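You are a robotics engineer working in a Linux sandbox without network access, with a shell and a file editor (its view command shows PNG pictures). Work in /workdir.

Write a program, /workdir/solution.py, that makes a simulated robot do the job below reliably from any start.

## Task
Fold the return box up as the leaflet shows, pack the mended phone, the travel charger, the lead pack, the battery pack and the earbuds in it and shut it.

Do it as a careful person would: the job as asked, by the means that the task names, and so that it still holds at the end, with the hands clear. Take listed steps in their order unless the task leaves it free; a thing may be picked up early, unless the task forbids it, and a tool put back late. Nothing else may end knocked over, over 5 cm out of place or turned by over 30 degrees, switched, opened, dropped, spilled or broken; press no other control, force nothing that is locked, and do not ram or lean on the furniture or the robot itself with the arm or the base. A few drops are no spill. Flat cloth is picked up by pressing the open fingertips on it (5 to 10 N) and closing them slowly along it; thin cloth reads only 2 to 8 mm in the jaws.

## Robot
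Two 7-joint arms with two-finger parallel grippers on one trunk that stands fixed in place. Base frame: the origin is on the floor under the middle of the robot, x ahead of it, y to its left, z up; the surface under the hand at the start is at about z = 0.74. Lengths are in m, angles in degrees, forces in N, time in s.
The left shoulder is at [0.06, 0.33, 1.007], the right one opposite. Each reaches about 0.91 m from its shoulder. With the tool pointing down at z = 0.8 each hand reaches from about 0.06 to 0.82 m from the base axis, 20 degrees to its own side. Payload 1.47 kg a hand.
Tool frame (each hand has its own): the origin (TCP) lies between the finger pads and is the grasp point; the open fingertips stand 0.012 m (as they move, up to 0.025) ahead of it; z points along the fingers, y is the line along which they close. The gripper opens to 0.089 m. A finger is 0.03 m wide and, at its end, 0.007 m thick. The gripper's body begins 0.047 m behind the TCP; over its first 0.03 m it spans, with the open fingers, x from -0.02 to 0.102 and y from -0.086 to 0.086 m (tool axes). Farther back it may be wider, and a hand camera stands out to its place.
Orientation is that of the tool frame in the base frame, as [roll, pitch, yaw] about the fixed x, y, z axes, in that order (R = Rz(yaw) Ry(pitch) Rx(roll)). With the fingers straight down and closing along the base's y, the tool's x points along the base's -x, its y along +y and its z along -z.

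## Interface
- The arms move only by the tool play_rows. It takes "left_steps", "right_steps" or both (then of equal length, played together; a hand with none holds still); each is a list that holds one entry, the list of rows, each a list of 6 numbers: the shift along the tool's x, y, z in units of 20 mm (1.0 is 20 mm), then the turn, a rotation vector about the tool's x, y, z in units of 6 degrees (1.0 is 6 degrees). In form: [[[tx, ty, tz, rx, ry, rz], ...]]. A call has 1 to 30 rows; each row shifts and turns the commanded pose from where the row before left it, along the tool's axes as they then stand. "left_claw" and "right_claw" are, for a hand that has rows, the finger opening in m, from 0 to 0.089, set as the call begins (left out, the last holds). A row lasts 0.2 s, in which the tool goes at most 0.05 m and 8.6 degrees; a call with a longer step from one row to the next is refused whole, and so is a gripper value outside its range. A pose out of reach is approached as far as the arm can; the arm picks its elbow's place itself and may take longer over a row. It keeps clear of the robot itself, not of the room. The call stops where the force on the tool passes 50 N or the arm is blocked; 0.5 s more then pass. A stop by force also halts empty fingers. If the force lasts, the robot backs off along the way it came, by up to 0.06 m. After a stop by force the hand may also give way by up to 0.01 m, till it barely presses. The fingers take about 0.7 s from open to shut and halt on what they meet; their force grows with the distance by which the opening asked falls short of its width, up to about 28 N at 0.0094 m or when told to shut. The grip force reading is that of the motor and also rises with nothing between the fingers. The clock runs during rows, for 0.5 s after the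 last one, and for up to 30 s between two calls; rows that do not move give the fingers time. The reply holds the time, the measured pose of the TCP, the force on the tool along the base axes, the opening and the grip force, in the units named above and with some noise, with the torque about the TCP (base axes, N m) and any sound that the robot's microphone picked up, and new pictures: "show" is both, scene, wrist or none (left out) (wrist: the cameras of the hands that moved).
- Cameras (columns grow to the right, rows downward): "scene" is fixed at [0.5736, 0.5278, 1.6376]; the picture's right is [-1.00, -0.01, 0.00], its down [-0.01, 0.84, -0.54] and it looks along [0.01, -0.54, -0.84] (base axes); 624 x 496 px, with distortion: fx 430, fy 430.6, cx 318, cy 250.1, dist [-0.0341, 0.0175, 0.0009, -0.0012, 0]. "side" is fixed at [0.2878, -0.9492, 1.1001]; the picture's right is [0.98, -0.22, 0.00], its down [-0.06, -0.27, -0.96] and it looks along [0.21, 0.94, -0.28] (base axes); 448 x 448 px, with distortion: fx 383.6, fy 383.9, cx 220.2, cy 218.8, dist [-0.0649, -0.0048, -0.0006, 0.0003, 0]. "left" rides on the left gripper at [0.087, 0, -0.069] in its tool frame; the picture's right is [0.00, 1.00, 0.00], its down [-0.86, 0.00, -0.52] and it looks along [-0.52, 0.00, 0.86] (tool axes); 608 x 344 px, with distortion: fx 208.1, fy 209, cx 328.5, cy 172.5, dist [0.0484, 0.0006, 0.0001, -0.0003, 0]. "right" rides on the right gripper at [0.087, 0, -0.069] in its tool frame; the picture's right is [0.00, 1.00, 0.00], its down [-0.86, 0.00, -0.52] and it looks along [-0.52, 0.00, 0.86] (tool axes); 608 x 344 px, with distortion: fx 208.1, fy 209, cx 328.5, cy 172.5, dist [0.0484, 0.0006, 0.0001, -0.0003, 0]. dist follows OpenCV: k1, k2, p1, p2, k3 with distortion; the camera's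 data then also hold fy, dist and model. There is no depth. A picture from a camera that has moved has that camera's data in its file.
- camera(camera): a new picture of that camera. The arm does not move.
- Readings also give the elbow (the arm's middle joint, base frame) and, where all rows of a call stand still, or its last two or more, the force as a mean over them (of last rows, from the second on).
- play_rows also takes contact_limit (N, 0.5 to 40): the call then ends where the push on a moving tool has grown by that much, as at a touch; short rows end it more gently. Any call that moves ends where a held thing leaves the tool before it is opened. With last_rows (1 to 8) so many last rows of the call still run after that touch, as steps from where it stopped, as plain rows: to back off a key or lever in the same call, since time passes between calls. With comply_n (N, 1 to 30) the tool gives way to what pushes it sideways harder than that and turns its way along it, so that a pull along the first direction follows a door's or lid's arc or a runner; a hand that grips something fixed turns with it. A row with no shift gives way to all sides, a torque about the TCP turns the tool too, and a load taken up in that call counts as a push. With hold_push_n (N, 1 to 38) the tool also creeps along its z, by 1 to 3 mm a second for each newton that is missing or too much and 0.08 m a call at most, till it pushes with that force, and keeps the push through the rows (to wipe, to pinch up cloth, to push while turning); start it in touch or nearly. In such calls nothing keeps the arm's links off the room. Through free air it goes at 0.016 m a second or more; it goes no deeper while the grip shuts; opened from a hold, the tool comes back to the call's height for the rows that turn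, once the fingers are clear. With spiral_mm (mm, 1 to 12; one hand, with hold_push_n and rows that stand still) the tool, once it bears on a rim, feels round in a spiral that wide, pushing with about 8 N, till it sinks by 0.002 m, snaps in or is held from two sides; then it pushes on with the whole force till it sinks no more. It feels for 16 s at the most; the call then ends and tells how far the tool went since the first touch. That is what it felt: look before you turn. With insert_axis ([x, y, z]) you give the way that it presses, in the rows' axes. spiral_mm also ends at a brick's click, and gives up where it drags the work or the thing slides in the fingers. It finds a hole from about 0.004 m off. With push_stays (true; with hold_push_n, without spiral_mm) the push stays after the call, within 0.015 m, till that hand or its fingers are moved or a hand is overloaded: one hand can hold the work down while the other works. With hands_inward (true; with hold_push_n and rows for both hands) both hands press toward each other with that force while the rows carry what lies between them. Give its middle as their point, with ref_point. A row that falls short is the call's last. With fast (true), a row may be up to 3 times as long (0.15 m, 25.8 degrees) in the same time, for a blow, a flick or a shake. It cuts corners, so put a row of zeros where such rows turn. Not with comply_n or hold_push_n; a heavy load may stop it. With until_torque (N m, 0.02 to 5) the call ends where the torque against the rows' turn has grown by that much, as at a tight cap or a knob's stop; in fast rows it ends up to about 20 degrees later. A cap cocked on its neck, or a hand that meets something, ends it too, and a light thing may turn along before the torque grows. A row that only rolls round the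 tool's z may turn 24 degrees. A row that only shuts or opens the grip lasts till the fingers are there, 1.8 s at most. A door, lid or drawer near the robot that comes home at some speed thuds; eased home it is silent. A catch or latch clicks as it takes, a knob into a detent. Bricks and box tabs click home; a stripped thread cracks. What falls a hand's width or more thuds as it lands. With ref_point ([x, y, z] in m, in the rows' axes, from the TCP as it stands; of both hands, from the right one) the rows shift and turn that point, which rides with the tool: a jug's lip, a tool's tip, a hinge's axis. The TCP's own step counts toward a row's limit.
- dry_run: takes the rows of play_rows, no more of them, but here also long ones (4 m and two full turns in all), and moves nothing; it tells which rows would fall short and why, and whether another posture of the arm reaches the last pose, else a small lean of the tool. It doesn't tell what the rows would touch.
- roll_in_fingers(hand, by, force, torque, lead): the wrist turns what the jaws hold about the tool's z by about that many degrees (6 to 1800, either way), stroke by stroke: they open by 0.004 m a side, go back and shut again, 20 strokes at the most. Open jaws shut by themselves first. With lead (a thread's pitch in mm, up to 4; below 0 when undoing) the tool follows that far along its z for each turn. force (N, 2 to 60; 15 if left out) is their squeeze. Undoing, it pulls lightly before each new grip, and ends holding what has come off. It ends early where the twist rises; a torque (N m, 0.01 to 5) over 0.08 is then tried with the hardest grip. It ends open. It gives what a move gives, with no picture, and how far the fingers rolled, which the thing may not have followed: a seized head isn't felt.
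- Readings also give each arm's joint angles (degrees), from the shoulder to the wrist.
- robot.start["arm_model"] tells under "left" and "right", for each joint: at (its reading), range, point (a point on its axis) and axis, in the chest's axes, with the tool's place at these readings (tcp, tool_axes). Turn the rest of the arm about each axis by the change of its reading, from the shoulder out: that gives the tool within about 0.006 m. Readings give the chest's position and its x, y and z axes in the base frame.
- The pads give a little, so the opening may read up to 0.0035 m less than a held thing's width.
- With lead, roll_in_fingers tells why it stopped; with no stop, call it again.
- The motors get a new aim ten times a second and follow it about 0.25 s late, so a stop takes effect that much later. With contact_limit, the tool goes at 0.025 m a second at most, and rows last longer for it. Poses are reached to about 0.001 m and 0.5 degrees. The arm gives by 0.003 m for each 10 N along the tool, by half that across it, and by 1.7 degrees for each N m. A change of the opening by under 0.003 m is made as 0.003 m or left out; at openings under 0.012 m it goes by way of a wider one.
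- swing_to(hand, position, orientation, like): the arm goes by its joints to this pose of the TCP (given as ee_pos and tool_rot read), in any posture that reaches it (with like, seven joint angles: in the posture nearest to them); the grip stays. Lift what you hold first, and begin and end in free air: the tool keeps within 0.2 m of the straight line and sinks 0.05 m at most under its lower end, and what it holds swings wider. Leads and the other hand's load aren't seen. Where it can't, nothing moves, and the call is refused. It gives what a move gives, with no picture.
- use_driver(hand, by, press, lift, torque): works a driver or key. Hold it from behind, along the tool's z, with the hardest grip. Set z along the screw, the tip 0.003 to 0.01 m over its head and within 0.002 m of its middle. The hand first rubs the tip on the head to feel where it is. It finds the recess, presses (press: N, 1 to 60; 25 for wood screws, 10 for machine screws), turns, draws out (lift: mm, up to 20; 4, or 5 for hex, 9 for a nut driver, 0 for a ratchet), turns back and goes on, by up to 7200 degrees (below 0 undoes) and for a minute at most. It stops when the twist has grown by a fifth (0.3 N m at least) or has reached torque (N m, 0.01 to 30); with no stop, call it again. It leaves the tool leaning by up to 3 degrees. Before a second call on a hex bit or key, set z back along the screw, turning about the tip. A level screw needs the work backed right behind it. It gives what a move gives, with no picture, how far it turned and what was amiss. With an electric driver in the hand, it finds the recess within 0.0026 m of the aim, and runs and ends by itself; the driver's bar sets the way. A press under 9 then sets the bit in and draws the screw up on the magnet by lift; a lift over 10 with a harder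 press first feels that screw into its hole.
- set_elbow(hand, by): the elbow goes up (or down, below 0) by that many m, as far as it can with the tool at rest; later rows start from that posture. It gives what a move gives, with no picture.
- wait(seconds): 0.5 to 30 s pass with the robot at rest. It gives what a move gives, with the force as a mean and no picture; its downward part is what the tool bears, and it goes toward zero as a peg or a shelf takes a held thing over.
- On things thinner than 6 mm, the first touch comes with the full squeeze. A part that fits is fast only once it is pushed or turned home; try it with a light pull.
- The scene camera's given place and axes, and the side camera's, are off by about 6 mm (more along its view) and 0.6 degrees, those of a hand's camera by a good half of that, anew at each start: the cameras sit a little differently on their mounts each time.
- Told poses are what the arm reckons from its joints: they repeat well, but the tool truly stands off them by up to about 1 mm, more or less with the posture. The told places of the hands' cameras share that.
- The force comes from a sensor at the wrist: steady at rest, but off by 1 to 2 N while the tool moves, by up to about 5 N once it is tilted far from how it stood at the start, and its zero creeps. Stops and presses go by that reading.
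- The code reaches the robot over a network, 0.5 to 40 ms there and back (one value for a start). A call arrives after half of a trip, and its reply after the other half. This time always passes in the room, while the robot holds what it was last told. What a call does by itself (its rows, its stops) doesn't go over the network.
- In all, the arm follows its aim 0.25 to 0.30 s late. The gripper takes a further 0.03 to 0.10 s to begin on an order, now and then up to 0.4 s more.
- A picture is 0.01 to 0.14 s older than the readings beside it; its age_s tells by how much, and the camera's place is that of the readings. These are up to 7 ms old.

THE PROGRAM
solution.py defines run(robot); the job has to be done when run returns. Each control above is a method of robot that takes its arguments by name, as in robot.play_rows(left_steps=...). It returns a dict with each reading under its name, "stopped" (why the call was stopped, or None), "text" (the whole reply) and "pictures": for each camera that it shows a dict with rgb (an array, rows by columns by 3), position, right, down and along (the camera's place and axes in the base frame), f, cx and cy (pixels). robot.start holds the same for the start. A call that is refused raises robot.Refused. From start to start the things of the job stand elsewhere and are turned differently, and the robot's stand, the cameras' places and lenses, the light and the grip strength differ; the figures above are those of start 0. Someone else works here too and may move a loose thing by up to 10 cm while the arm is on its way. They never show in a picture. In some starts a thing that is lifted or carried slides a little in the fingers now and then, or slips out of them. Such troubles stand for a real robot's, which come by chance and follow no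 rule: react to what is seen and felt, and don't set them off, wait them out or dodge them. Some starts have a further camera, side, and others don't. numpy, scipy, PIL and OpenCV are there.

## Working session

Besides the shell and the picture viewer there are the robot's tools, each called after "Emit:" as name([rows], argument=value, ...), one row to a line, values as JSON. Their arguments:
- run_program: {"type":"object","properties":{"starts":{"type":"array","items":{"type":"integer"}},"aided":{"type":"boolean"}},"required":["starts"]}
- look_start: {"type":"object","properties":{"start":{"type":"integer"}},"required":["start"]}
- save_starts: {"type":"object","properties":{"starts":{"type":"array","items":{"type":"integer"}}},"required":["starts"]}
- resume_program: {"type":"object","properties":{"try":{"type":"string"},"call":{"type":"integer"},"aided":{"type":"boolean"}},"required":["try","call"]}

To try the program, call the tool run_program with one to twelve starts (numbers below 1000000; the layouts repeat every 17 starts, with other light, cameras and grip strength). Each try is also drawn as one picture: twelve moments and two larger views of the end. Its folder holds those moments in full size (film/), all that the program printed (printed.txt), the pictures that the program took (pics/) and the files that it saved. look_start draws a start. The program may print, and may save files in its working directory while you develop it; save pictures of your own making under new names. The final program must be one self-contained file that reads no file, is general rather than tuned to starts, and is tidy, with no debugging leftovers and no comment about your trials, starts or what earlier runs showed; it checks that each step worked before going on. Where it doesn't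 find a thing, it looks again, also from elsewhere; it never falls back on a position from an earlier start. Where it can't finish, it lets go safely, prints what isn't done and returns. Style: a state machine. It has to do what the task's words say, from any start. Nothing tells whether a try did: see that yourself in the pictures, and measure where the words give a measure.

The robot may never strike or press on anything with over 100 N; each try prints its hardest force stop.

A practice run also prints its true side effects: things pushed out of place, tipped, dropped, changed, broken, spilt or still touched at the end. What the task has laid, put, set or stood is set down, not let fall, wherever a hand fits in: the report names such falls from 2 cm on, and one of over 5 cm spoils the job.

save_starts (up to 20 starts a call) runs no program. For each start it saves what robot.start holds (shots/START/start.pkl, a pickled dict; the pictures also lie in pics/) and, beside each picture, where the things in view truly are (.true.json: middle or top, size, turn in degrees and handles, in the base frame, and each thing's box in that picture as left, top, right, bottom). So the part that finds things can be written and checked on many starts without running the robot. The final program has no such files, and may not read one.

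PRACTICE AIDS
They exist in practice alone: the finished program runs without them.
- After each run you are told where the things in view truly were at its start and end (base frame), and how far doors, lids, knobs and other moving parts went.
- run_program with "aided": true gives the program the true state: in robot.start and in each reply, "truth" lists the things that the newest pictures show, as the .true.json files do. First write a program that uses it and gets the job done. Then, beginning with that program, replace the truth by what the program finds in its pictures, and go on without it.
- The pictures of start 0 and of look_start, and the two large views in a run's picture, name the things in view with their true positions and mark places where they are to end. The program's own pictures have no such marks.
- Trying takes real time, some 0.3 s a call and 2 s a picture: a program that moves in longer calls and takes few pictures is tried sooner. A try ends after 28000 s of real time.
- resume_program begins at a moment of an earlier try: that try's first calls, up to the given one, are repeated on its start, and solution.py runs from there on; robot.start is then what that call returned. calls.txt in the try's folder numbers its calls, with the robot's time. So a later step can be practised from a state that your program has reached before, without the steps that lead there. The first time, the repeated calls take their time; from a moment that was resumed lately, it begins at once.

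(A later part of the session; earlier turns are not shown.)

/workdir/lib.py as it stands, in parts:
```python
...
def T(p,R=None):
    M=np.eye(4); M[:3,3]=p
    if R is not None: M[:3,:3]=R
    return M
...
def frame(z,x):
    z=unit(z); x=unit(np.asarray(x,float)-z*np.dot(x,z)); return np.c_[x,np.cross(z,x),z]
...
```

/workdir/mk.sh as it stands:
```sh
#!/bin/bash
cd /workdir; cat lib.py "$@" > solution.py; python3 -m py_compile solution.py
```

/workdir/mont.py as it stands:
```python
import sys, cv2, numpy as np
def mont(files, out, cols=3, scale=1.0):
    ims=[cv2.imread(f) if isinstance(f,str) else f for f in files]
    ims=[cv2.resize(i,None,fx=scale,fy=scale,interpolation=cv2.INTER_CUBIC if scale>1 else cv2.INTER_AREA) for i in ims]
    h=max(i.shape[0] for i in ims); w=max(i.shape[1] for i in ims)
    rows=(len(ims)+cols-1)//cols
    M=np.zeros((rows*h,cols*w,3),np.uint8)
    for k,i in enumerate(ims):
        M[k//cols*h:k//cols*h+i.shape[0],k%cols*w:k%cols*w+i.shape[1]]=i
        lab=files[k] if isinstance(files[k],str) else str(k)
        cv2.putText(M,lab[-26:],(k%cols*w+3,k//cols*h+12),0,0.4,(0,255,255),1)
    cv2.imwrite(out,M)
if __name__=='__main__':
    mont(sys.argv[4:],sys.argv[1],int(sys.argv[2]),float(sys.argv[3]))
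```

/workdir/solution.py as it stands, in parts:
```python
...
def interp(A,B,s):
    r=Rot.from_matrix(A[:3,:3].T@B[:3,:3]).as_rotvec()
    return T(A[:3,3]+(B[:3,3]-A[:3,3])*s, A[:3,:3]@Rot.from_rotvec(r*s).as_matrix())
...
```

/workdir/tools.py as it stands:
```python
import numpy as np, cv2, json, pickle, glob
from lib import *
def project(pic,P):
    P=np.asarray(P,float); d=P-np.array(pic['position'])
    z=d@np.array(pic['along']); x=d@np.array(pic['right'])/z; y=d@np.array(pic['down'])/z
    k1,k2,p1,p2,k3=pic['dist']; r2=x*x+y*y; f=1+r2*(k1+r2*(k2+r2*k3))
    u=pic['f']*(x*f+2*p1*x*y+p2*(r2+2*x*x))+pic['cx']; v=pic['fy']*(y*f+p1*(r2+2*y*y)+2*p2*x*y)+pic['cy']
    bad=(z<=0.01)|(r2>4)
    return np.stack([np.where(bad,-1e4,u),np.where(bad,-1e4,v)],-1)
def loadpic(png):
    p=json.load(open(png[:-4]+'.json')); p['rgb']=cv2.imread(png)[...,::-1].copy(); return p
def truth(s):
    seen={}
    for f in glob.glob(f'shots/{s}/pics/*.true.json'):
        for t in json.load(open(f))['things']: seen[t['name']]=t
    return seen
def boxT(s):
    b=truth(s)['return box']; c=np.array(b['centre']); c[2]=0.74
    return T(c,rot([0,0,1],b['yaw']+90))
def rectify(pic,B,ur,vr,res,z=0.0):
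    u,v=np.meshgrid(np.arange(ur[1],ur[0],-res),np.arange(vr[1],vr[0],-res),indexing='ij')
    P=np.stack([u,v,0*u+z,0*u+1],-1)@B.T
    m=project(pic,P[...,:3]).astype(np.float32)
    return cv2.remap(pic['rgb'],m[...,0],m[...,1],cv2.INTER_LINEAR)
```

View /workdir/v/a.png

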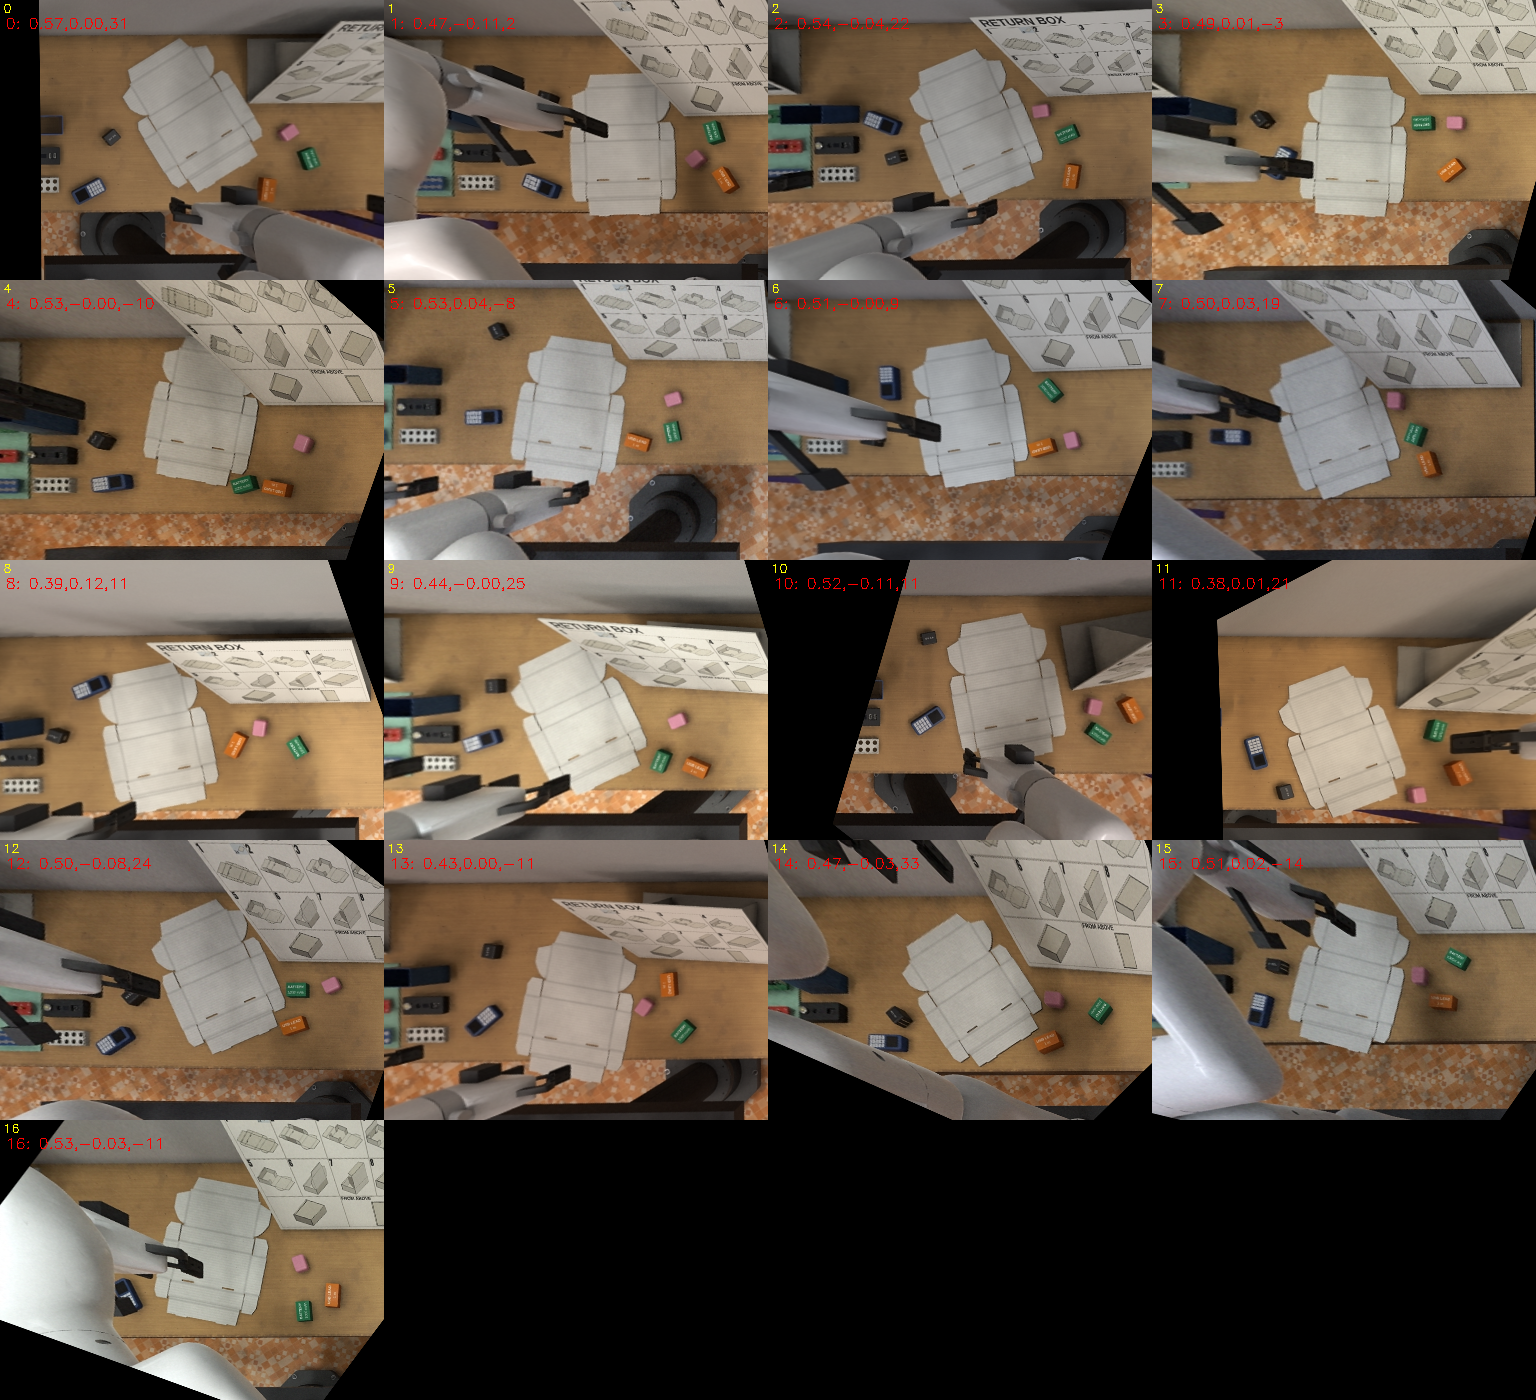

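```bash
cd /workdir; python3 - <<'E'
from tools import *
from mont import mont
ims=[]
H=T([0.4203,-0.0301,0.8703],frame([0,-1,0],[-1,0,0]))
# plane coords: u = tool x, v = tool z
B=np.eye(4); B[:3,0]=H[:3,0]; B[:3,1]=-H[:3,2]; B[:3,2]=[0,0,1]; B[:3,3]=H[:3,3]
for f,z in (('005',0.0),('005',0.04),('003',0.0)):
    pic=loadpic(f'runs/009_start3/pics/{f}_right.png')
    im=rectify(pic,B,(-0.08,0.13),(-0.05,0.33),0.0004,z)[...,::-1].copy()
    im=np.clip(255*(im/255.)**0.6,0,255).astype(np.uint8)
    for u in np.arange(-0.08,0.131,0.02):
        y=int(round((0.13-u)/0.0004)); cv2.line(im,(0,y),(im.shape[1],y),(255,0,0),1); cv2.putText(im,f"{u*1000:.0f}",(2,y-2),0,0.4,(0,0,255),1)
    for v in np.arange(-0.04,0.331,0.02):
        x=int(round((0.33-v)/0.0004)); cv2.line(im,(x,0),(x,im.shape[0]),(255,0,0),1); cv2.putText(im,f"{-v*1000:.0f}",(x+2,26),0,0.4,(0,0,255),1)
    ims.append(im)
mont(ims[:2],'v/a.png',1,1.0)
E
```

```text
(no output)
```

View /workdir/v/a.png

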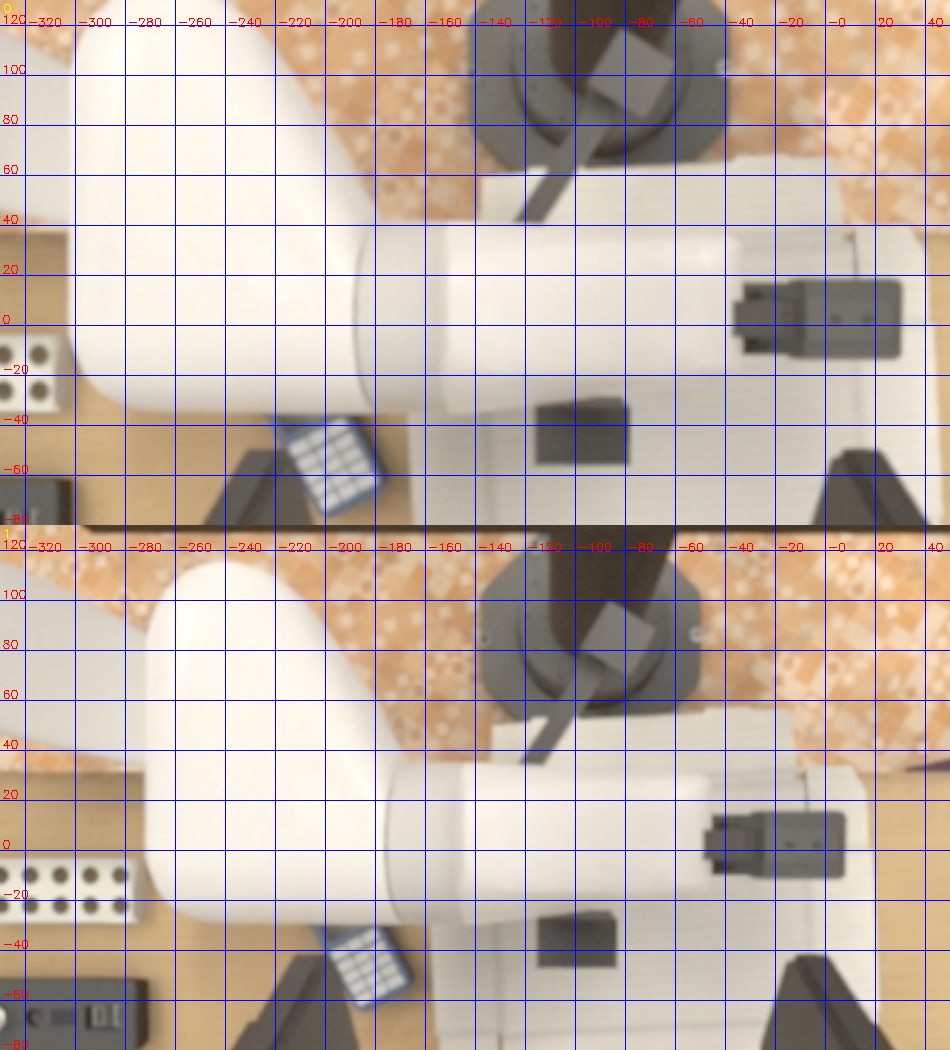

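```bash
cd /workdir; cp lib.py lib_old.py; cat > lib.py <<'E'
import numpy as np, cv2, json, pickle
from scipy.spatial.transform import Rotation as Rot
np.set_printoptions(precision=4, suppress=True, linewidth=200)
HANDS=('left','right')
SIGN={'left':1,'right':-1}
OTHER={'left':'right','right':'left'}
def say(*a):
    with open('log.txt','a') as f: print(*a,file=f)
def cos(a): return np.cos(np.radians(a))
def sin(a): return np.sin(np.radians(a))
def unit(v):
    v=np.asarray(v,float); return v/np.linalg.norm(v)
def T(p,R=None):
    M=np.eye(4); M[:3,3]=p
    if R is not None: M[:3,:3]=R
    return M
def rot(axis,deg): return Rot.from_rotvec(unit(axis)*np.radians(deg)).as_matrix()
def frame(z,x):
    z=unit(z); x=unit(np.asarray(x,float)-z*np.dot(x,z)); return np.c_[x,np.cross(z,x),z]
DOWN=frame([0,0,-1],[-1,0,0])
def att(psi,lu=0,lv=0):
    """fingers down, camera toward heading psi, wrist leaning lu, lv degrees toward +x, +y"""
    return Rot.from_rotvec(np.radians([-lv,lu,0])).as_matrix()@frame([0,0,-1],[cos(psi),sin(psi),0])
def unatt(R,h):
    up=-R[:,2]; s=np.hypot(up[0],up[1]); k=np.degrees(np.arctan2(s,up[2]))/max(s,1e-9)
    lu,lv=up[0]*k,up[1]*k
    x=Rot.from_rotvec(np.radians([-lv,lu,0])).as_matrix().T@R[:,0]
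    lo=-215 if h=='left' else -145
    return np.array([(np.degrees(np.arctan2(x[1],x[0]))-lo)%360+lo,lu,lv])
def between(A,B,h,k):
    a,b=unatt(A[:3,:3],h),unatt(B[:3,:3],h)
    return [T(A[:3,3]+(B[:3,3]-A[:3,3])*s,att(*(a+(b-a)*s))) for s in np.arange(1,k+1)/k]
def dist(A,B):
    return np.linalg.norm(A[:3,3]-B[:3,3]), np.degrees(Rot.from_matrix(A[:3,:3].T@B[:3,:3]).magnitude())
def row(A,B):
    D=np.linalg.inv(A)@B
    return [float(x) for x in np.r_[D[:3,3]/0.02, np.degrees(Rot.from_matrix(D[:3,:3]).as_rotvec())/6]]
def tipz(w): return 0.120098-0.15+np.sqrt(0.055**2-(w/2-0.009)**2)
TIP=np.array([0,0,tipz(0)])
def at(B,p,R,off=TIP):
    Rb=B[:3,:3]@R
    return T((B@np.r_[p,1])[:3]-Rb@np.asarray(off,float),Rb)
class Bot:
    def __init__(s,robot):
        s.r=robot; s.last=robot.start; s.truth={}; s.n=0; s.fresh=set()
        s.note(robot.start)
        s.cmd={h:s.pose(h) for h in HANDS}
        s.B=s.B0=s.boxframe() if 'return box' in s.truth else np.eye(4)
    def sync(s):
        s.B=s.boxframe(); return s.B
    def state(s):
        if 'return box' not in s.truth: return ''
        ab=lambda k:''.join(w[0] for w in k.split()).upper()
        D=np.linalg.inv(s.B)@s.boxframe(); b=s.truth['return box']
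        return '| '+' '.join(f"{ab(k)}{v:.0f}" for k,v in s.angles().items() if abs(v)>0.5 and 'return box '+k in s.fresh)+f" box({D[0,3]*1000:.0f},{D[1,3]*1000:.0f},{np.degrees(np.arctan2(D[1,0],D[0,0])):.0f},t{b['tilt']})"
    def note(s,o):
        s.last={**s.last,**o}
        tr=o.get('truth')
        if tr:
            if isinstance(tr,dict): tr=tr.get('things',tr)
            s.fresh={t['name'] for t in tr}
            for t in tr: s.truth[t['name']]=t
    def pose(s,h):
        return T(s.last[h+'_ee_pos'],Rot.from_euler('xyz',s.last[h+'_tool_rot'],degrees=True).as_matrix())
    def force(s,h): return np.array(s.last[h+'_force'])
    def move(s,left=None,right=None,v=0.045,w=8.2,lc=None,rc=None,hold=0,log=1,tag='',**kw):
        way={h:(p if isinstance(p,list) else [p]) for h,p in (('left',left),('right',right)) if p is not None}
        for h,c in (('left',lc),('right',rc)):
            if c is not None and h not in way: way[h]=[s.cmd[h]]
        n=max(len(p) for p in way.values())
        for h in way: way[h]=[s.cmd[h]]+way[h]+[way[h][-1]]*(n-len(way[h]))
        path={h:[s.cmd[h]] for h in way}
        for i in range(n):
            k=1
            for h in way:
                A,B=way[h][i],way[h][i+1]
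                d=dist(A,B)[0]; a=np.linalg.norm(unatt(A[:3,:3],h)-unatt(B[:3,:3],h))
                k=max(k,int(np.ceil(d/v-1e-6)),int(np.ceil(a/w-1e-6)))
            while True:
                seg={h:between(way[h][i],way[h][i+1],h,k) for h in way}
                if all(dist(p,q)[1]<8.55 for h in way for p,q in zip([way[h][i]]+seg[h],seg[h])): break
                k+=1
            for h in way: path[h]+=seg[h]
        for h in way: path[h]+=[path[h][-1]]*hold
        N=len(path[h])-1
        show=kw.pop('show',None)
        for a in range(0,N,30):
            b=min(N,a+30); args=dict(kw)
            for h in way: args[h+'_steps']=[[row(path[h][i],path[h][i+1]) for i in range(a,b)]]
            if lc is not None: args['left_claw']=lc
            if rc is not None: args['right_claw']=rc
            if show and b==N: args['show']=show
            o=s.r.play_rows(**args); s.note(o); s.n+=1
            for h in way: s.cmd[h]=path[h][b]
            if 'out of reach' in o['text']:
                s.log(way,o,tag); raise RuntimeError('reach')
            if o['stopped'] or 'hold_push_n' in kw or 'comply_n' in kw:
                for h in HANDS: s.cmd[h]=s.pose(h)
            if o['stopped']:
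                if 'contact_limit' not in kw: s.log(way,o,tag); raise RuntimeError('stop')
                break
        if log: s.log(HANDS if log==2 else way,o,tag)
        return o
    def go(s,h,p,claw=None,**kw):
        return s.move(**{h:p,h[0]+'c':claw},**kw)
    def wait(s,t,tag='wait'):
        while t>0:
            o=s.r.wait(seconds=min(t,30)); s.note(o); s.n+=1; t-=30
            if tag: s.log(HANDS,o,tag)
    def log(s,hs,o,tag=''):
        msg=f"#{s.n} {o['clock']:.0f}s {tag}"
        for h in hs:
            d,a=dist(s.cmd[h],s.pose(h))
            p=(np.linalg.inv(s.B)@s.pose(h)@[0,0,tipz(s.last[h+'_width']),1])[:3]*1000; F=s.B[:3,:3].T@s.force(h)
            msg+=f" {h[0].upper()}({p[0]:.0f},{p[1]:.0f},{p[2]:.1f}) F({F[0]:.0f},{F[1]:.0f},{F[2]:.0f})"+(f" w{s.last[h+'_width']*1000:.1f}" if s.last[h+'_width']>0.001 else '')
        extra=[l for l in o['text'].split('\n') if not l.startswith(('clock','left_','right_','chest','left joints allow','right joints allow'))]
        say(msg,*[e[:130] for e in extra],s.state())
    def cam(s,c):
        o=s.r.camera(camera=c); s.note(o); s.n+=1
        return o['pictures'][c]
    def boxframe(s):
        b=s.truth['return box']; c=np.array(b['centre']); c[2]=0.74
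        return T(c,rot([0,0,1],(b['yaw']+180)%180-90))
    def angles(s):
        return {n[11:]:t['now'] for n,t in s.truth.items() if 'now' in t}
    def press(s,h,n=20):
        R=s.cmd[h][:3,:3]
        s.go(h,s.cmd[h],hold=5,hold_push_n=n,push_stays=True,insert_axis=list(R.T@[0,0,-1]),log=0)
    def up(s,h,z):
        P=s.cmd[h].copy(); P[2,3]=max(P[2,3],0.74+z+tipz(0)); return P
E
cat > exp/prim.py <<'E'

def hold_at(b,h,p,R,worker=None,z=0.09):
    """holder presses at box point p while the other hand goes to its approach pose"""
    o=OTHER[h]; B=b.B
    way={h:[b.up(h,z),at(B,[p[0],p[1],z],R),at(B,[p[0],p[1],0.005],R)]}
    if worker is not None:
        W=worker.copy(); W[2,3]=max(W[2,3],0.74+z+tipz(0))
        way[o]=[b.up(o,z),W,worker]
    b.move(**way,lc=0,rc=0,log=0)
    b.press(h)
    b.sync()
class Crease:
    def __init__(s,b,p,psi_out,L,lean=0,flip=False):
        s.b=b; s.p=np.array([p[0],p[1],0]); s.n=np.array([cos(psi_out),sin(psi_out),0]); s.L=L
        s.R=att(psi_out+(0 if flip else 180),*(lean*s.n[:2])); s.e=np.array([-0.0147 if flip else 0.0147,0,tipz(0)])
    def xy(s,d,z): return at(s.b.B,s.p+s.n*d+[0,0,z],s.R,s.e)
    def arc(s,a,r):
        z0=np.interp(a,[0,60,180],[-0.0006,0.0,0.0028])
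        return s.xy(r*cos(a),z0+r*sin(a))
def fold_flat(b,h,c,peak,dwell,log=1):
    L=c.L
    b.go(h,[c.xy(L+0.005,0.003),c.xy(L+0.004,-0.0006),c.xy(L-0.001,-0.0006),c.xy(L-0.006,-0.0006)],tag='preload',hold=1,log=log)
    rad=lambda a:L-np.interp(a,[0,60,100],[0.006,0.006,0.009])
    b.go(h,[c.arc(a,rad(a)) for a in (4,10,18,28,40)],tag='40',log=log)
    b.go(h,[c.arc(a,rad(a)) for a in (52,64,76)],tag='76',log=log)
    b.go(h,[c.arc(a,rad(a)) for a in np.linspace(90,peak,int((peak-90)/14)+2)],tag='peak',log=log)
    if dwell: b.wait(dwell)
    b.go(h,[c.arc(a,rad(a)) for a in np.linspace(peak,120,int((peak-120)/20)+2)[1:]]+[c.arc(100,L-0.004),c.arc(80,L+0.003),c.arc(80,L+0.02)],tag='rest',log=log)
def ear_pose(b,sg,tau,s,e,R):
    a=np.array([0,sg*cos(s),sin(s)]); m=np.array([0,-sg*sin(s),cos(s)]); U=np.array([tau,0,0.])
    d=U*cos(e)+m*sin(e); o=U*sin(e)-m*cos(e)
    H=np.array([tau*0.058,sg*0.1115,0.0014])
    pts=np.array([[x,y*t,-z] for x in(-0.015,0.015) for y in(-1,1) for t,z in((0.007,0),(0.009,0.02))])@R.T
    return at(b.B,H+a*0.024+d*0.036+o*(0.0014-(pts@o).min()),R)
def fold_ear(b,h,tau,s,R,peak=158,dwell=2):
    sg=SIGN[h]; P=lambda e:ear_pose(b,sg,tau,s,e,R)
    S=P(-18); S2=S.copy(); S2[2,3]=0.74+0.075+tipz(0)
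    b.go(h,[b.up(h,0.075),S2,S],log=0)
    b.go(h,[P(e) for e in np.linspace(0,peak,11)],hold=int(dwell*5),tag='ear')
    E=P(peak-30); E2=E.copy(); E2[2,3]=0.74+0.075+tipz(0)
    b.go(h,[P(peak-15),E,E2],tag='ear rest')
def side_and_ears(b,h):
    sg=SIGN[h]; o=OTHER[h]
    c=Crease(b,[-0.015,sg*0.1115],sg*90,0.0472)
    hold_at(b,o,[0.02,-sg*0.062],att(0,0,-sg*12),c.xy(0.053,0.03))
    fold_flat(b,h,c,138,6)
    s=b.angles()[h+' side']
    for tau in (-1,1):
        b.sync(); fold_ear(b,h,tau,s,att(-sg*90,0,0) if tau<0 else att(-sg*135,0,0))
E
cat > exp/e6.py <<'E'
def run(robot):
    b=Bot(robot)
    for h in HANDS:
        side_and_ears(b,h)
        b.cam('scene')
E
./mk.sh exp/prim.py exp/e6.py
```

```text
(no output)
```

Emit:
run_program(starts=[11,13], aided=true)

```text
start 11: the program ran to its end; ended at 75 s after 30 calls; force stops 0; side effects: px box is still touched; picture: runs/010_start11/film.png
truly, at the start (base frame, m): return box middle [0.382, 0.005, 0.741], turned -69.0 degrees; mended phone middle [0.39, 0.286, 0.748], turned 107.0 degrees; return box inside top [0.383, 0.006, 0.743], turned -69.0 degrees; travel charger middle [0.274, 0.201, 0.751], turned -164.0 degrees; lead pack middle [0.33, -0.325, 0.75], turned -154.0 degrees; battery pack middle [0.458, -0.26, 0.748], turned -18.0 degrees; earbuds middle [0.264, -0.198, 0.751], turned 10.0 degrees; return box left side middle [0.334, 0.132, 0.741], turned to 0.0 degrees (shut 90.0, open 0.0); return box left back ear middle [0.414, 0.162, 0.741], turned to 0.0 degrees (shut 90.0, open 0.0); return box right front ear middle [0.347, -0.152, 0.741], turned to -0.0 degrees (shut 90.0, open 0.0); return box leaflet middle [0.615, -0.365, 0.873], turned -92.0 degrees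; return box back wall middle [0.461, 0.035, 0.741], turned to -0.0 degrees (shut 90.0, open 0.0); return box right side middle [0.429, -0.121, 0.741], turned to 0.0 degrees (shut 90.0, open 0.0); return box left front ear middle [0.252, 0.101, 0.741], turned to -0.0 degrees (shut 90.0, open 0.0); return box front wall middle [0.302, -0.024, 0.741], turned to -0.0 degrees (shut 90.0, open 0.0); return box left lid wing middle [0.495, 0.181, 0.741], turned to 0.0 degrees (shut 90.0, open 0.0)
truly, at the end (base frame, m): return box middle [0.385, 0.003, 0.741], turned -69.0 degrees; mended phone middle [0.39, 0.286, 0.748], turned 107.0 degrees; return box inside top [0.387, 0.003, 0.743], turned -69.0 degrees; travel charger middle [0.274, 0.201, 0.751], turned -164.0 degrees; lead pack middle [0.33, -0.325, 0.75], turned -154.0 degrees; battery pack middle [0.458, -0.26, 0.748], turned -18.0 degrees; earbuds middle [0.264, -0.198, 0.751], turned 10.0 degrees; return box left back ear middle [0.408, 0.114, 0.773], turned to 82.3 degrees (shut 90.0, open 0.0); return box left side middle [0.342, 0.115, 0.763], turned to 68.4 degrees (shut 90.0, open 0.0); return box right back ear middle [0.476, -0.064, 0.773], turned to 85.1 degrees (shut 90.0, open 0.0); return box left front ear middle [0.294, 0.068, 0.774], turned to 83.8 degrees (shut 90.0, open 0.0); return box back wall middle [0.465, 0.033, 0.741], turned to 0.1 degrees (shut 90.0, open 0.0); return box right side middle [0.428, -0.109, 0.764], turned to 69.6 degrees (shut 90.0, open 0.0); return box right front ear middle [0.361, -0.106, 0.774], turned to 83.3 degrees (shut 90.0, open 0.0); return box front wall middle [0.305, -0.028, 0.742], turned to 0.0 degrees (shut 90.0, open 0.0); return box wall top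 middle [0.28, -0.038, 0.742], turned to -0.0 degrees (shut 90.0, open 0.0)
truly, parts that move: return box left side turns from 90 (shut) to 0 (open) degrees: 0 at the start, 0 to 134.8 on the way, 68.4 at the end; return box left back ear turns from 90 (shut) to 0 (open) degrees: 0 at the start, -1.1 to 149.7 on the way, 82.3 at the end; return box right front ear turns from 90 (shut) to 0 (open) degrees: -0 at the start, -6.1 to 151.4 on the way, 83.3 at the end; return box back wall turns from 90 (shut) to 0 (open) degrees: -0 at the start, -0 to 0.1 on the way, 0.1 at the end; return box right side turns from 90 (shut) to 0 (open) degrees: 0 at the start, 0 to 137.5 on the way, 69.6 at the end; return box left front ear turns from 90 (shut) to 0 (open) degrees: -0 at the start, -1.1 to 152.5 on the way, 83.8 at the end; return box front wall turns from 90 (shut) to 0 (open) degrees: -0 at the start, -0 to -0 on the way, 0 at the end; return box left lid wing turns from 90 (shut) to 0 (open) degrees: 0 at the start, 0 to 0 on the way, -0 at the end

start 13: the program ran to its end; ended at 73 s after 30 calls; force stops 0; side effects: px box is still touched; picture: runs/010_start13/film.png
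truly, at the start (base frame, m): return box middle [0.431, 0.002, 0.741], turned -101.0 degrees; mended phone middle [0.443, 0.259, 0.748], turned 40.0 degrees; return box inside top [0.432, 0.002, 0.743], turned -101.0 degrees; travel charger middle [0.646, 0.231, 0.751], turned 168.0 degrees; lead pack middle [0.543, -0.28, 0.75], turned -176.0 degrees; battery pack middle [0.404, -0.321, 0.748], turned -42.0 degrees; earbuds middle [0.478, -0.21, 0.751], turned -35.0 degrees; return box left side middle [0.456, 0.135, 0.741], turned to 0.0 degrees (shut 90.0, open 0.0); return box left front ear middle [0.37, 0.151, 0.741], turned to -0.0 degrees (shut 90.0, open 0.0); return box left back ear middle [0.539, 0.119, 0.741], turned to 0.0 degrees (shut 90.0, open 0.0); return box front wall middle [0.347, 0.018, 0.741], turned to -0.0 degrees (shut 90.0, open 0.0); return box wall top middle [0.32, 0.023, 0.741], turned to -0.0 degrees (shut 90.0, open 0.0); return box back wall middle [0.514, -0.014, 0.741], turned to -0.0 degrees (shut 90.0, open 0.0); return box inner wall middle [0.294, 0.028, 0.741], turned to -0.0 degrees (shut 90.0, open 0.0); return box left lid wing middle [0.619, 0.093, 0.741], turned to 0.0 degrees (shut 90.0, open 0.0); return box right side middle [0.406, -0.131, 0.741], turned to 0.0 degrees (shut 90.0, open 0.0)
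truly, at the end (base frame, m): return box middle [0.434, 0.004, 0.741], turned -101.0 degrees; mended phone middle [0.443, 0.259, 0.748], turned 40.0 degrees; return box inside top [0.436, 0.004, 0.743], turned -101.0 degrees; travel charger middle [0.646, 0.231, 0.751], turned 168.0 degrees; lead pack middle [0.543, -0.28, 0.75], turned -176.0 degrees; battery pack middle [0.404, -0.321, 0.748], turned -42.0 degrees; earbuds middle [0.478, -0.21, 0.751], turned -35.0 degrees; return box left back ear middle [0.513, 0.086, 0.773], turned to 83.2 degrees (shut 90.0, open 0.0); return box left side middle [0.458, 0.122, 0.763], turned to 68.6 degrees (shut 90.0, open 0.0); return box right back ear middle [0.475, -0.101, 0.773], turned to 83.8 degrees (shut 90.0, open 0.0); return box left front ear middle [0.392, 0.107, 0.774], turned to 83.1 degrees (shut 90.0, open 0.0); return box right side middle [0.411, -0.113, 0.764], turned to 69.4 degrees (shut 90.0, open 0.0); return box back wall middle [0.518, -0.013, 0.742], turned to 0.2 degrees (shut 90.0, open 0.0); return box right front ear middle [0.355, -0.075, 0.774], turned to 83.0 degrees (shut 90.0, open 0.0); return box front wall middle [0.351, 0.021, 0.742], turned to 0.0 degrees (shut 90.0, open 0.0); return box wall top middle [0.324, 0.026, 0.742], turned to -0.0 degrees (shut 90.0, open 0.0)
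truly, parts that move: return box left side turns from 90 (shut) to 0 (open) degrees: 0 at the start, 0 to 136.6 on the way, 68.6 at the end; return box left front ear turns from 90 (shut) to 0 (open) degrees: -0 at the start, -4.5 to 151.1 on the way, 83.1 at the end; return box left back ear turns from 90 (shut) to 0 (open) degrees: 0 at the start, -4.4 to 151.3 on the way, 83.2 at the end; return box front wall turns from 90 (shut) to 0 (open) degrees: -0 at the start, -0 to -0 on the way, 0 at the end; return box wall top turns from 90 (shut) to 0 (open) degrees: -0 at the start, -0 to -0 on the way, -0 at the end; return box back wall turns from 90 (shut) to 0 (open) degrees: -0 at the start, -0 to 0.3 on the way, 0.2 at the end; return box inner wall turns from 90 (shut) to 0 (open) degrees: -0 at the start, -0 to -0 on the way, -0 at the end; return box left lid wing turns from 90 (shut) to 0 (open) degrees: 0 at the start, 0 to 0 on the way, 0 at the end
```

```bash
cd /workdir; cat runs/010_start11/log.txt; tail -3 runs/010_start11/calls.txt; ls runs/010_start11/film
```

```text
#3 9s preload L(-15,173,0.0) F(2,12,8) |  box(-0,-1,-0,t0)
#4 11s 40 L(-16,165,23.3) F(-1,11,2) | LS30 box(0,-2,-0,t0)
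#5 12s 76 L(-15,138,38.1) F(-1,3,1) | LS73 box(1,-4,-0,t0)
#6 13s peak L(-14,98,28.2) F(1,3,3) | LS135 box(1,-4,-0,t0)
#7 20s wait L(-14,98,28.1) F(0,2,3) R(23,-66,2.7) F(-3,-5,20) | LS135 LBE-1 LFE-1 box(1,-4,-0,t0)
#8 21s rest L(-15,139,66.6) F(0,0,-0) | LS79 LBE-1 LFE-1 box(1,-4,-0,t0)
#10 28s ear L(-31,88,31.4) F(-0,-1,0) | LS70 LBE-1 LFE152 box(0,-0,-0,t0)
#11 30s ear rest L(-47,80,74.4) F(0,-0,-0) | LS69 LFE84 box(0,-0,-0,t0)
#13 37s ear L(31,91,29.5) F(0,-1,0) | LS70 LBE150 LFE84 box(0,1,-0,t0)
#14 38s ear rest L(46,83,74.6) F(0,-0,-0) | LS68 LBE84 LFE84 box(0,1,-0,t0)
#18 47s preload R(-15,-174,-0.1) F(-1,-9,4) | LS68 LBE82 LFE84 box(0,-0,-0,t0)
#19 48s 40 R(-15,-165,27.0) F(-1,-12,4) | LS68 LBE82 RS35 LFE84 box(0,-0,-0,t0)
#20 50s 76 R(-15,-138,39.1) F(0,-3,-0) | LS68 LBE82 RS78 LFE84 box(0,-0,-0,t0)
#21 51s peak R(-14,-99,28.5) F(-2,-5,4) | LS68 LBE82 RFE-3 RS136 LFE84 RBE-3 box(0,-0,-0,t0)
#22 58s wait L(22,60,2.9) F(-3,6,20) R(-14,-99,28.1) F(-2,-4,3) | LS68 LBE82 RFE-6 RS138 LFE84 RBE-6 box(0,-0,-0,t0)
#23 59s rest R(-15,-138,66.3) F(-0,-0,-0) | LS68 LBE82 RFE-1 RS80 LFE84 RBE-1 box(0,-0,-0,t0)
#25 65s ear R(-32,-87,30.3) F(-0,0,0) | LS68 LBE82 RFE151 RS72 LFE84 RBE-1 box(1,-0,-0,t0)
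#26 66s ear rest R(-49,-78,74.0) F(-0,-0,-0) | LS68 LBE82 RFE85 RS71 LFE84 box(1,-0,-0,t0)
#28 74s ear R(30,-90,29.6) F(0,0,-0) | LS68 LBE82 RFE83 RS71 LFE84 RBE151 box(0,-0,-0,t0)
#29 75s ear rest R(43,-82,74.4) F(-1,0,-1) | LS68 LBE82 RFE83 RS70 LFE84 RBE85 box(0,-0,-0,t0)
28 73.5 s play_rows
29 74.7 s play_rows
30 74.7 s camera
00_0s.png
01_6s.png
02_12s.png
03_28s.png
04_37s.png
05_38s.png
06_44s.png
07_49s.png
08_58s.png
09_74s.png
10_75s.png
11_75s.png
```

View /workdir/runs/010_start11/film.png

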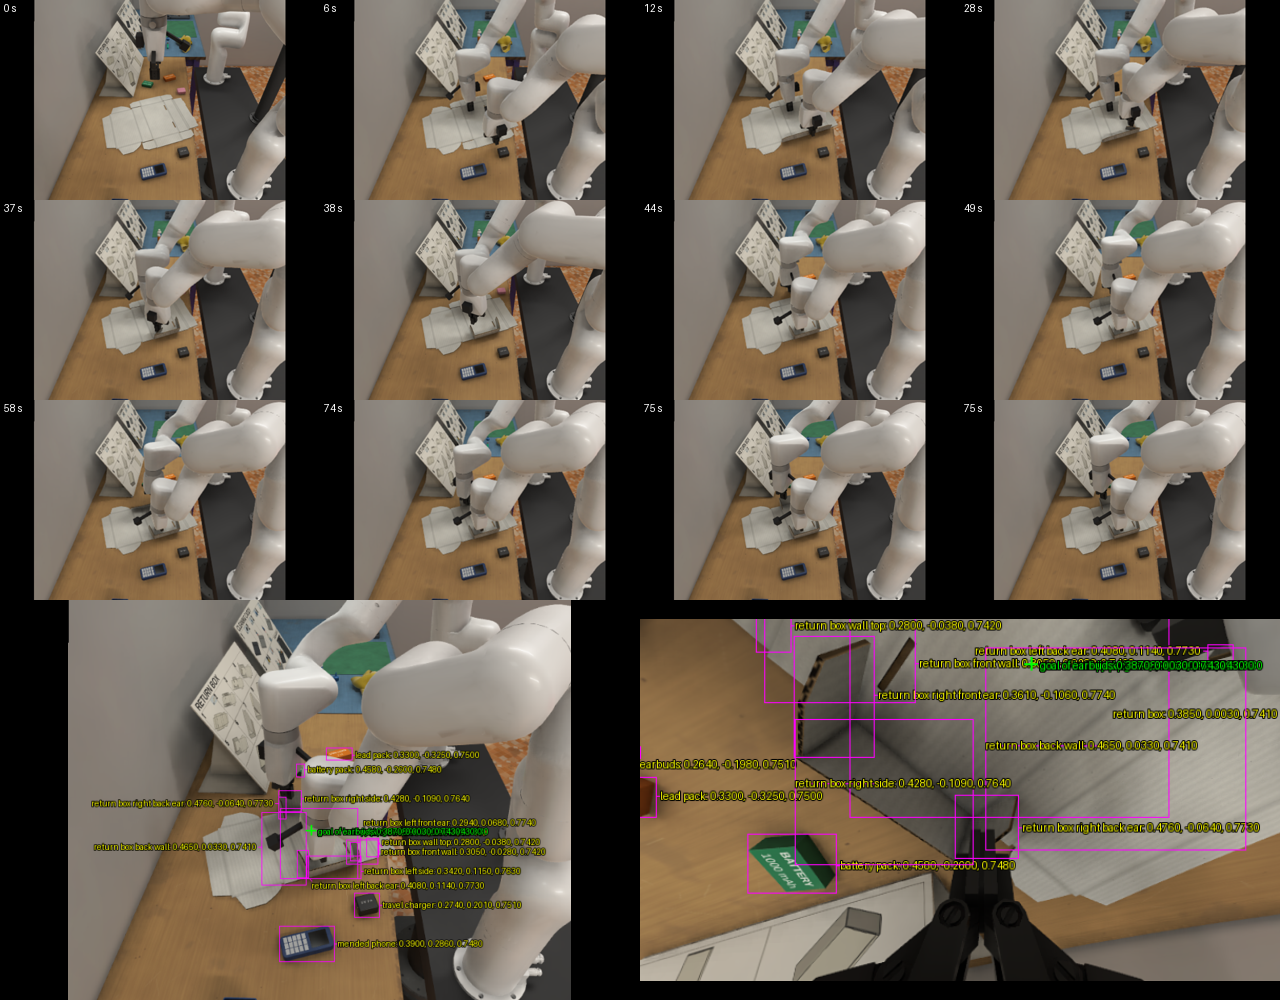

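```bash
cd /workdir; cat >> exp/prim.py <<'E'
def front_wall(b):
    h='left'; V=0.0625
    R0=att(90,-8,0); R=att(90,0,0)
    # tool +y points to +u for camera-left, or -u: find the sign
    ys=np.sign(R[0,1])
    def far(u,z,w=0.0,R=R,th=0.007): return at(b.B,[u,V,z],R,[0,ys*(w/2+th),tipz(w)])
    hold_at(b,'right',[0.02,-0.06],att(0,0,-12),far(-0.169,0.03,R=R0))
    L=0.101; H=-0.0615
    b.go(h,[far(H-L-0.005,0.003,R=R0),far(H-L-0.004,-0.0006,R=R0),far(H-L+0.001,-0.0006,R=R0),far(H-L+0.005,-0.0006,R=R0)],hold=1,tag='preload')
    arc=lambda a,r,R=R0:far(H-r*cos(a),-0.0006+r*sin(a),R=R)
    for aa in ((3,7,12,18),(26,34,42),(50,60,70),(80,90,100)):
        b.go(h,[arc(a,L-np.interp(a,[0,20,60,100],[0.005,0.008,0.012,0.018])) for a in aa],tag=f'a{aa[-1]}')
    top=lambda a,r,w:far(H+0.001-r*cos(a),0.0484+r*sin(a),w)
    b.go(h,[top(125,0.038,0)],tag='t125')
    b.go(h,[top(140,0.04,0)],tag='t140')
    b.go(h,[top(140,0.04,0.04)],claw=0.04,hold=2,tag='open',show='both')
    b.go(h,[top(155,0.041,0.04),top(170,0.041,0.04),top(180,0.041,0.04)],tag='t180',show='wrist')
    def strad(w,z,near=-0.0645): return at(b.B,[near+w/2,V,z],R,[0,0,tipz(w)])
    b.go(h,[strad(0.04,0.04,-0.066)],tag='d40')
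    b.go(h,[strad(0.04,0.03,-0.0645)],tag='d30',show='wrist')
    for w,z in ((0.032,0.022),(0.024,0.018),(0.016,0.016),(0.008,0.016)):
        b.go(h,[strad(w,z,-0.0635 if w>0.01 else -0.062)],claw=w,hold=2,tag=f'w{w}')
    b.go(h,b.cmd[h],claw=0.0,hold=3,tag='squeeze',show='wrist')
    b.go(h,b.cmd[h],claw=0.025,hold=3,tag='free')
    b.move(left=b.up('left',0.1),right=b.up('right',0.1),show='both',tag='done')
E
cat > exp/e7.py <<'E'
def run(robot):
    b=Bot(robot)
    front_wall(b)
E
./mk.sh exp/prim.py exp/e7.py
```

```text
(no output)
```

Emit:
resume_program(try="010_start11", call=30, aided=true)

```text
start 11: the program ran to its end; ended at 102 s after 20 calls; force stops 0; side effects: none; picture: runs/011_start11/film.png
truly, at the start (base frame, m): return box middle [0.382, 0.005, 0.741], turned -69.0 degrees; mended phone middle [0.39, 0.286, 0.748], turned 107.0 degrees; return box inside top [0.383, 0.006, 0.743], turned -69.0 degrees; travel charger middle [0.274, 0.201, 0.751], turned -164.0 degrees; lead pack middle [0.33, -0.325, 0.75], turned -154.0 degrees; battery pack middle [0.458, -0.26, 0.748], turned -18.0 degrees; earbuds middle [0.264, -0.198, 0.751], turned 10.0 degrees; return box left side middle [0.334, 0.132, 0.741], turned to 0.0 degrees (shut 90.0, open 0.0); return box left back ear middle [0.414, 0.162, 0.741], turned to 0.0 degrees (shut 90.0, open 0.0); return box right front ear middle [0.347, -0.152, 0.741], turned to -0.0 degrees (shut 90.0, open 0.0); return box leaflet middle [0.615, -0.365, 0.873], turned -92.0 degrees; return box back wall middle [0.461, 0.035, 0.741], turned to -0.0 degrees (shut 90.0, open 0.0); return box right side middle [0.429, -0.121, 0.741], turned to 0.0 degrees (shut 90.0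, open 0.0); return box left front ear middle [0.252, 0.101, 0.741], turned to -0.0 degrees (shut 90.0, open 0.0); return box front wall middle [0.302, -0.024, 0.741], turned to -0.0 degrees (shut 90.0, open 0.0); return box left lid wing middle [0.495, 0.181, 0.741], turned to 0.0 degrees (shut 90.0, open 0.0)
truly, at the end (base frame, m): return box middle [0.386, 0.005, 0.742], turned -69.0 degrees; mended phone middle [0.39, 0.286, 0.748], turned 107.0 degrees; return box inside top [0.388, 0.006, 0.743], turned -69.0 degrees; travel charger middle [0.274, 0.201, 0.751], turned -164.0 degrees; lead pack middle [0.33, -0.325, 0.75], turned -154.0 degrees; battery pack middle [0.458, -0.26, 0.748], turned -18.0 degrees; earbuds middle [0.264, -0.198, 0.751], turned 10.0 degrees; return box left front ear middle [0.296, 0.071, 0.774], turned to 83.8 degrees (shut 90.0, open 0.0); return box right back ear middle [0.478, -0.062, 0.773], turned to 83.4 degrees (shut 90.0, open 0.0); return box right side middle [0.429, -0.107, 0.764], turned to 69.6 degrees (shut 90.0, open 0.0); return box right front ear middle [0.362, -0.103, 0.774], turned to 83.2 degrees (shut 90.0, open 0.0); return box left side middle [0.343, 0.118, 0.763], turned to 67.5 degrees (shut 90.0, open 0.0); return box front wall middle [0.307, -0.026, 0.742], turned to 0.2 degrees (shut 90.0, open 0.0); return box back wall middle [0.466, 0.035, 0.742], turned to 0.0 degrees (shut 90.0, open 0.0); return box wall top middle [0.282, -0.035, 0.742], turned to -0.2 degrees (shut 90.0, open 0.0); return box left back ear middle [0.41, 0.117, 0.773], turned to 82.2 degrees (shut 90.0, open 0.0)
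truly, parts that move: return box left side turns from 90 (shut) to 0 (open) degrees: 0 at the start, 0 to 134.8 on the way, 67.5 at the end; return box left back ear turns from 90 (shut) to 0 (open) degrees: 0 at the start, -1.1 to 149.7 on the way, 82.2 at the end; return box right front ear turns from 90 (shut) to 0 (open) degrees: -0 at the start, -6.1 to 151.4 on the way, 83.2 at the end; return box back wall turns from 90 (shut) to 0 (open) degrees: -0 at the start, -0 to 0.1 on the way, 0 at the end; return box right side turns from 90 (shut) to 0 (open) degrees: 0 at the start, 0 to 137.5 on the way, 69.6 at the end; return box left front ear turns from 90 (shut) to 0 (open) degrees: -0 at the start, -1.1 to 152.5 on the way, 83.8 at the end; return box front wall turns from 90 (shut) to 0 (open) degrees: -0 at the start, -0 to 9.5 on the way, 0.2 at the end; return box left lid wing turns from 90 (shut) to 0 (open) degrees: 0 at the start, 0 to 0 on the way, -0 at the end
```

```bash
cd /workdir; cat $(ls -d runs/* | tail -1)/log.txt
```

```text
#3 83s preload L(-166,63,-1.8) F(-5,2,1) | RBE84 LFE84 RS70 RFE83 box(2,0,-0,t0)
#4 84s a18 L(-159,65,25.9) F(-5,3,-0) | RBE84 LFE84 RS70 RFE83 FW10 WT7 IW6 box(4,0,-1,t0)
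#5 85s a42 L(-135,63,59.6) F(1,-0,-0) | RBE83 LFE84 RS70 RFE83 box(5,0,-1,t0)
#6 86s a70 L(-98,63,80.4) F(-0,-0,-0) | LS68 RBE83 LFE84 RS70 RFE83 box(5,0,-1,t0)
#7 88s a100 L(-54,63,80.5) F(0,0,-0) | LS68 RBE83 LFE84 RS70 RFE83 box(5,0,-1,t0)
#8 88s t125 L(-45,63,79.7) F(-0,0,-0) | LBE82 LS68 RBE83 LFE84 RS70 RFE83 box(5,0,-1,t0)
#9 89s t140 L(-36,63,74.5) F(0,0,-0) | LBE82 LS68 RBE83 LFE84 RS70 RFE83 box(5,0,-1,t0)
#10 90s open L(-57,63,74.2) F(0,0,-0) w40.0 | LS68 RBE83 LFE84 RS70 RFE83 box(5,0,-1,t0)
#11 91s t180 L(-46,63,48.2) F(0,0,-0) w40.0 | LBE82 LS68 RBE83 LFE84 RS70 RFE83 box(5,0,-1,t0)
#12 92s d40 L(-46,63,40.2) F(0,0,-0) w40.0 | LBE82 LS68 RBE83 LFE84 RS70 RFE83 box(5,0,-1,t0)
#13 93s d30 L(-44,63,29.9) F(0,0,-1) w40.0 | LBE82 LS68 RBE83 LFE84 RS70 RFE83 box(5,0,-1,t0)
#14 94s w0.032 L(-47,63,22.5) F(0,0,-0) w31.9 | LS68 RBE83 LFE84 RS70 RFE83 box(5,0,-1,t0)
#15 95s w0.024 L(-51,63,18.3) F(0,0,-0) w23.9 | LS68 RBE83 LFE84 RS70 RFE83 box(5,0,-1,t0)
#16 96s w0.016 L(-55,63,15.8) F(0,-0,-0) w16.1 | LS68 RBE83 LFE84 RS70 RFE83 box(5,0,-1,t0)
#17 98s w0.008 L(-58,63,16.3) F(0,-0,-0) w8.1 | LS68 RBE83 LFE84 RS70 RFE83 box(5,0,-1,t0)
#18 99s squeeze L(-56,62,17.2) F(4,-1,0) w3.1 | LS68 RBE83 LFE89 RS70 RFE83 box(4,1,-0,t0)
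#19 101s free L(-58,63,16.1) F(0,-0,-0) w24.8 | LS68 RBE83 LFE84 RS70 RFE83 box(4,1,-0,t0)
#20 102s done L(-57,64,98.8) F(0,0,-0) w24.8 R(20,-60,89.9) F(-0,-0,-1) | LBE82 LS68 RBE83 LFE84 RS70 RFE83 box(1,1,-0,t0)
```

```bash
cd /workdir; python3 - <<'E'
s=open('exp/prim.py').read()
s=s.replace("far(H-L+0.005,-0.0006,R=R0)","far(H-L+0.006,-0.0006,R=R0)")
s=s.replace("((3,7,12,18),(26,34,42),(50,60,70),(80,90,100))","((2,5,8,12),(16,20),(25,30,36,42),(50,60,70),(80,90,100))")
s=s.replace("np.interp(a,[0,20,60,100],[0.005,0.008,0.012,0.018])","np.interp(a,[0,5,12,20,30,60,100],[0.006,0.008,0.011,0.015,0.02,0.022,0.02])")
open('exp/prim.py','w').write(s)
E
./mk.sh exp/prim.py exp/e7.py
```

```text
(no output)
```

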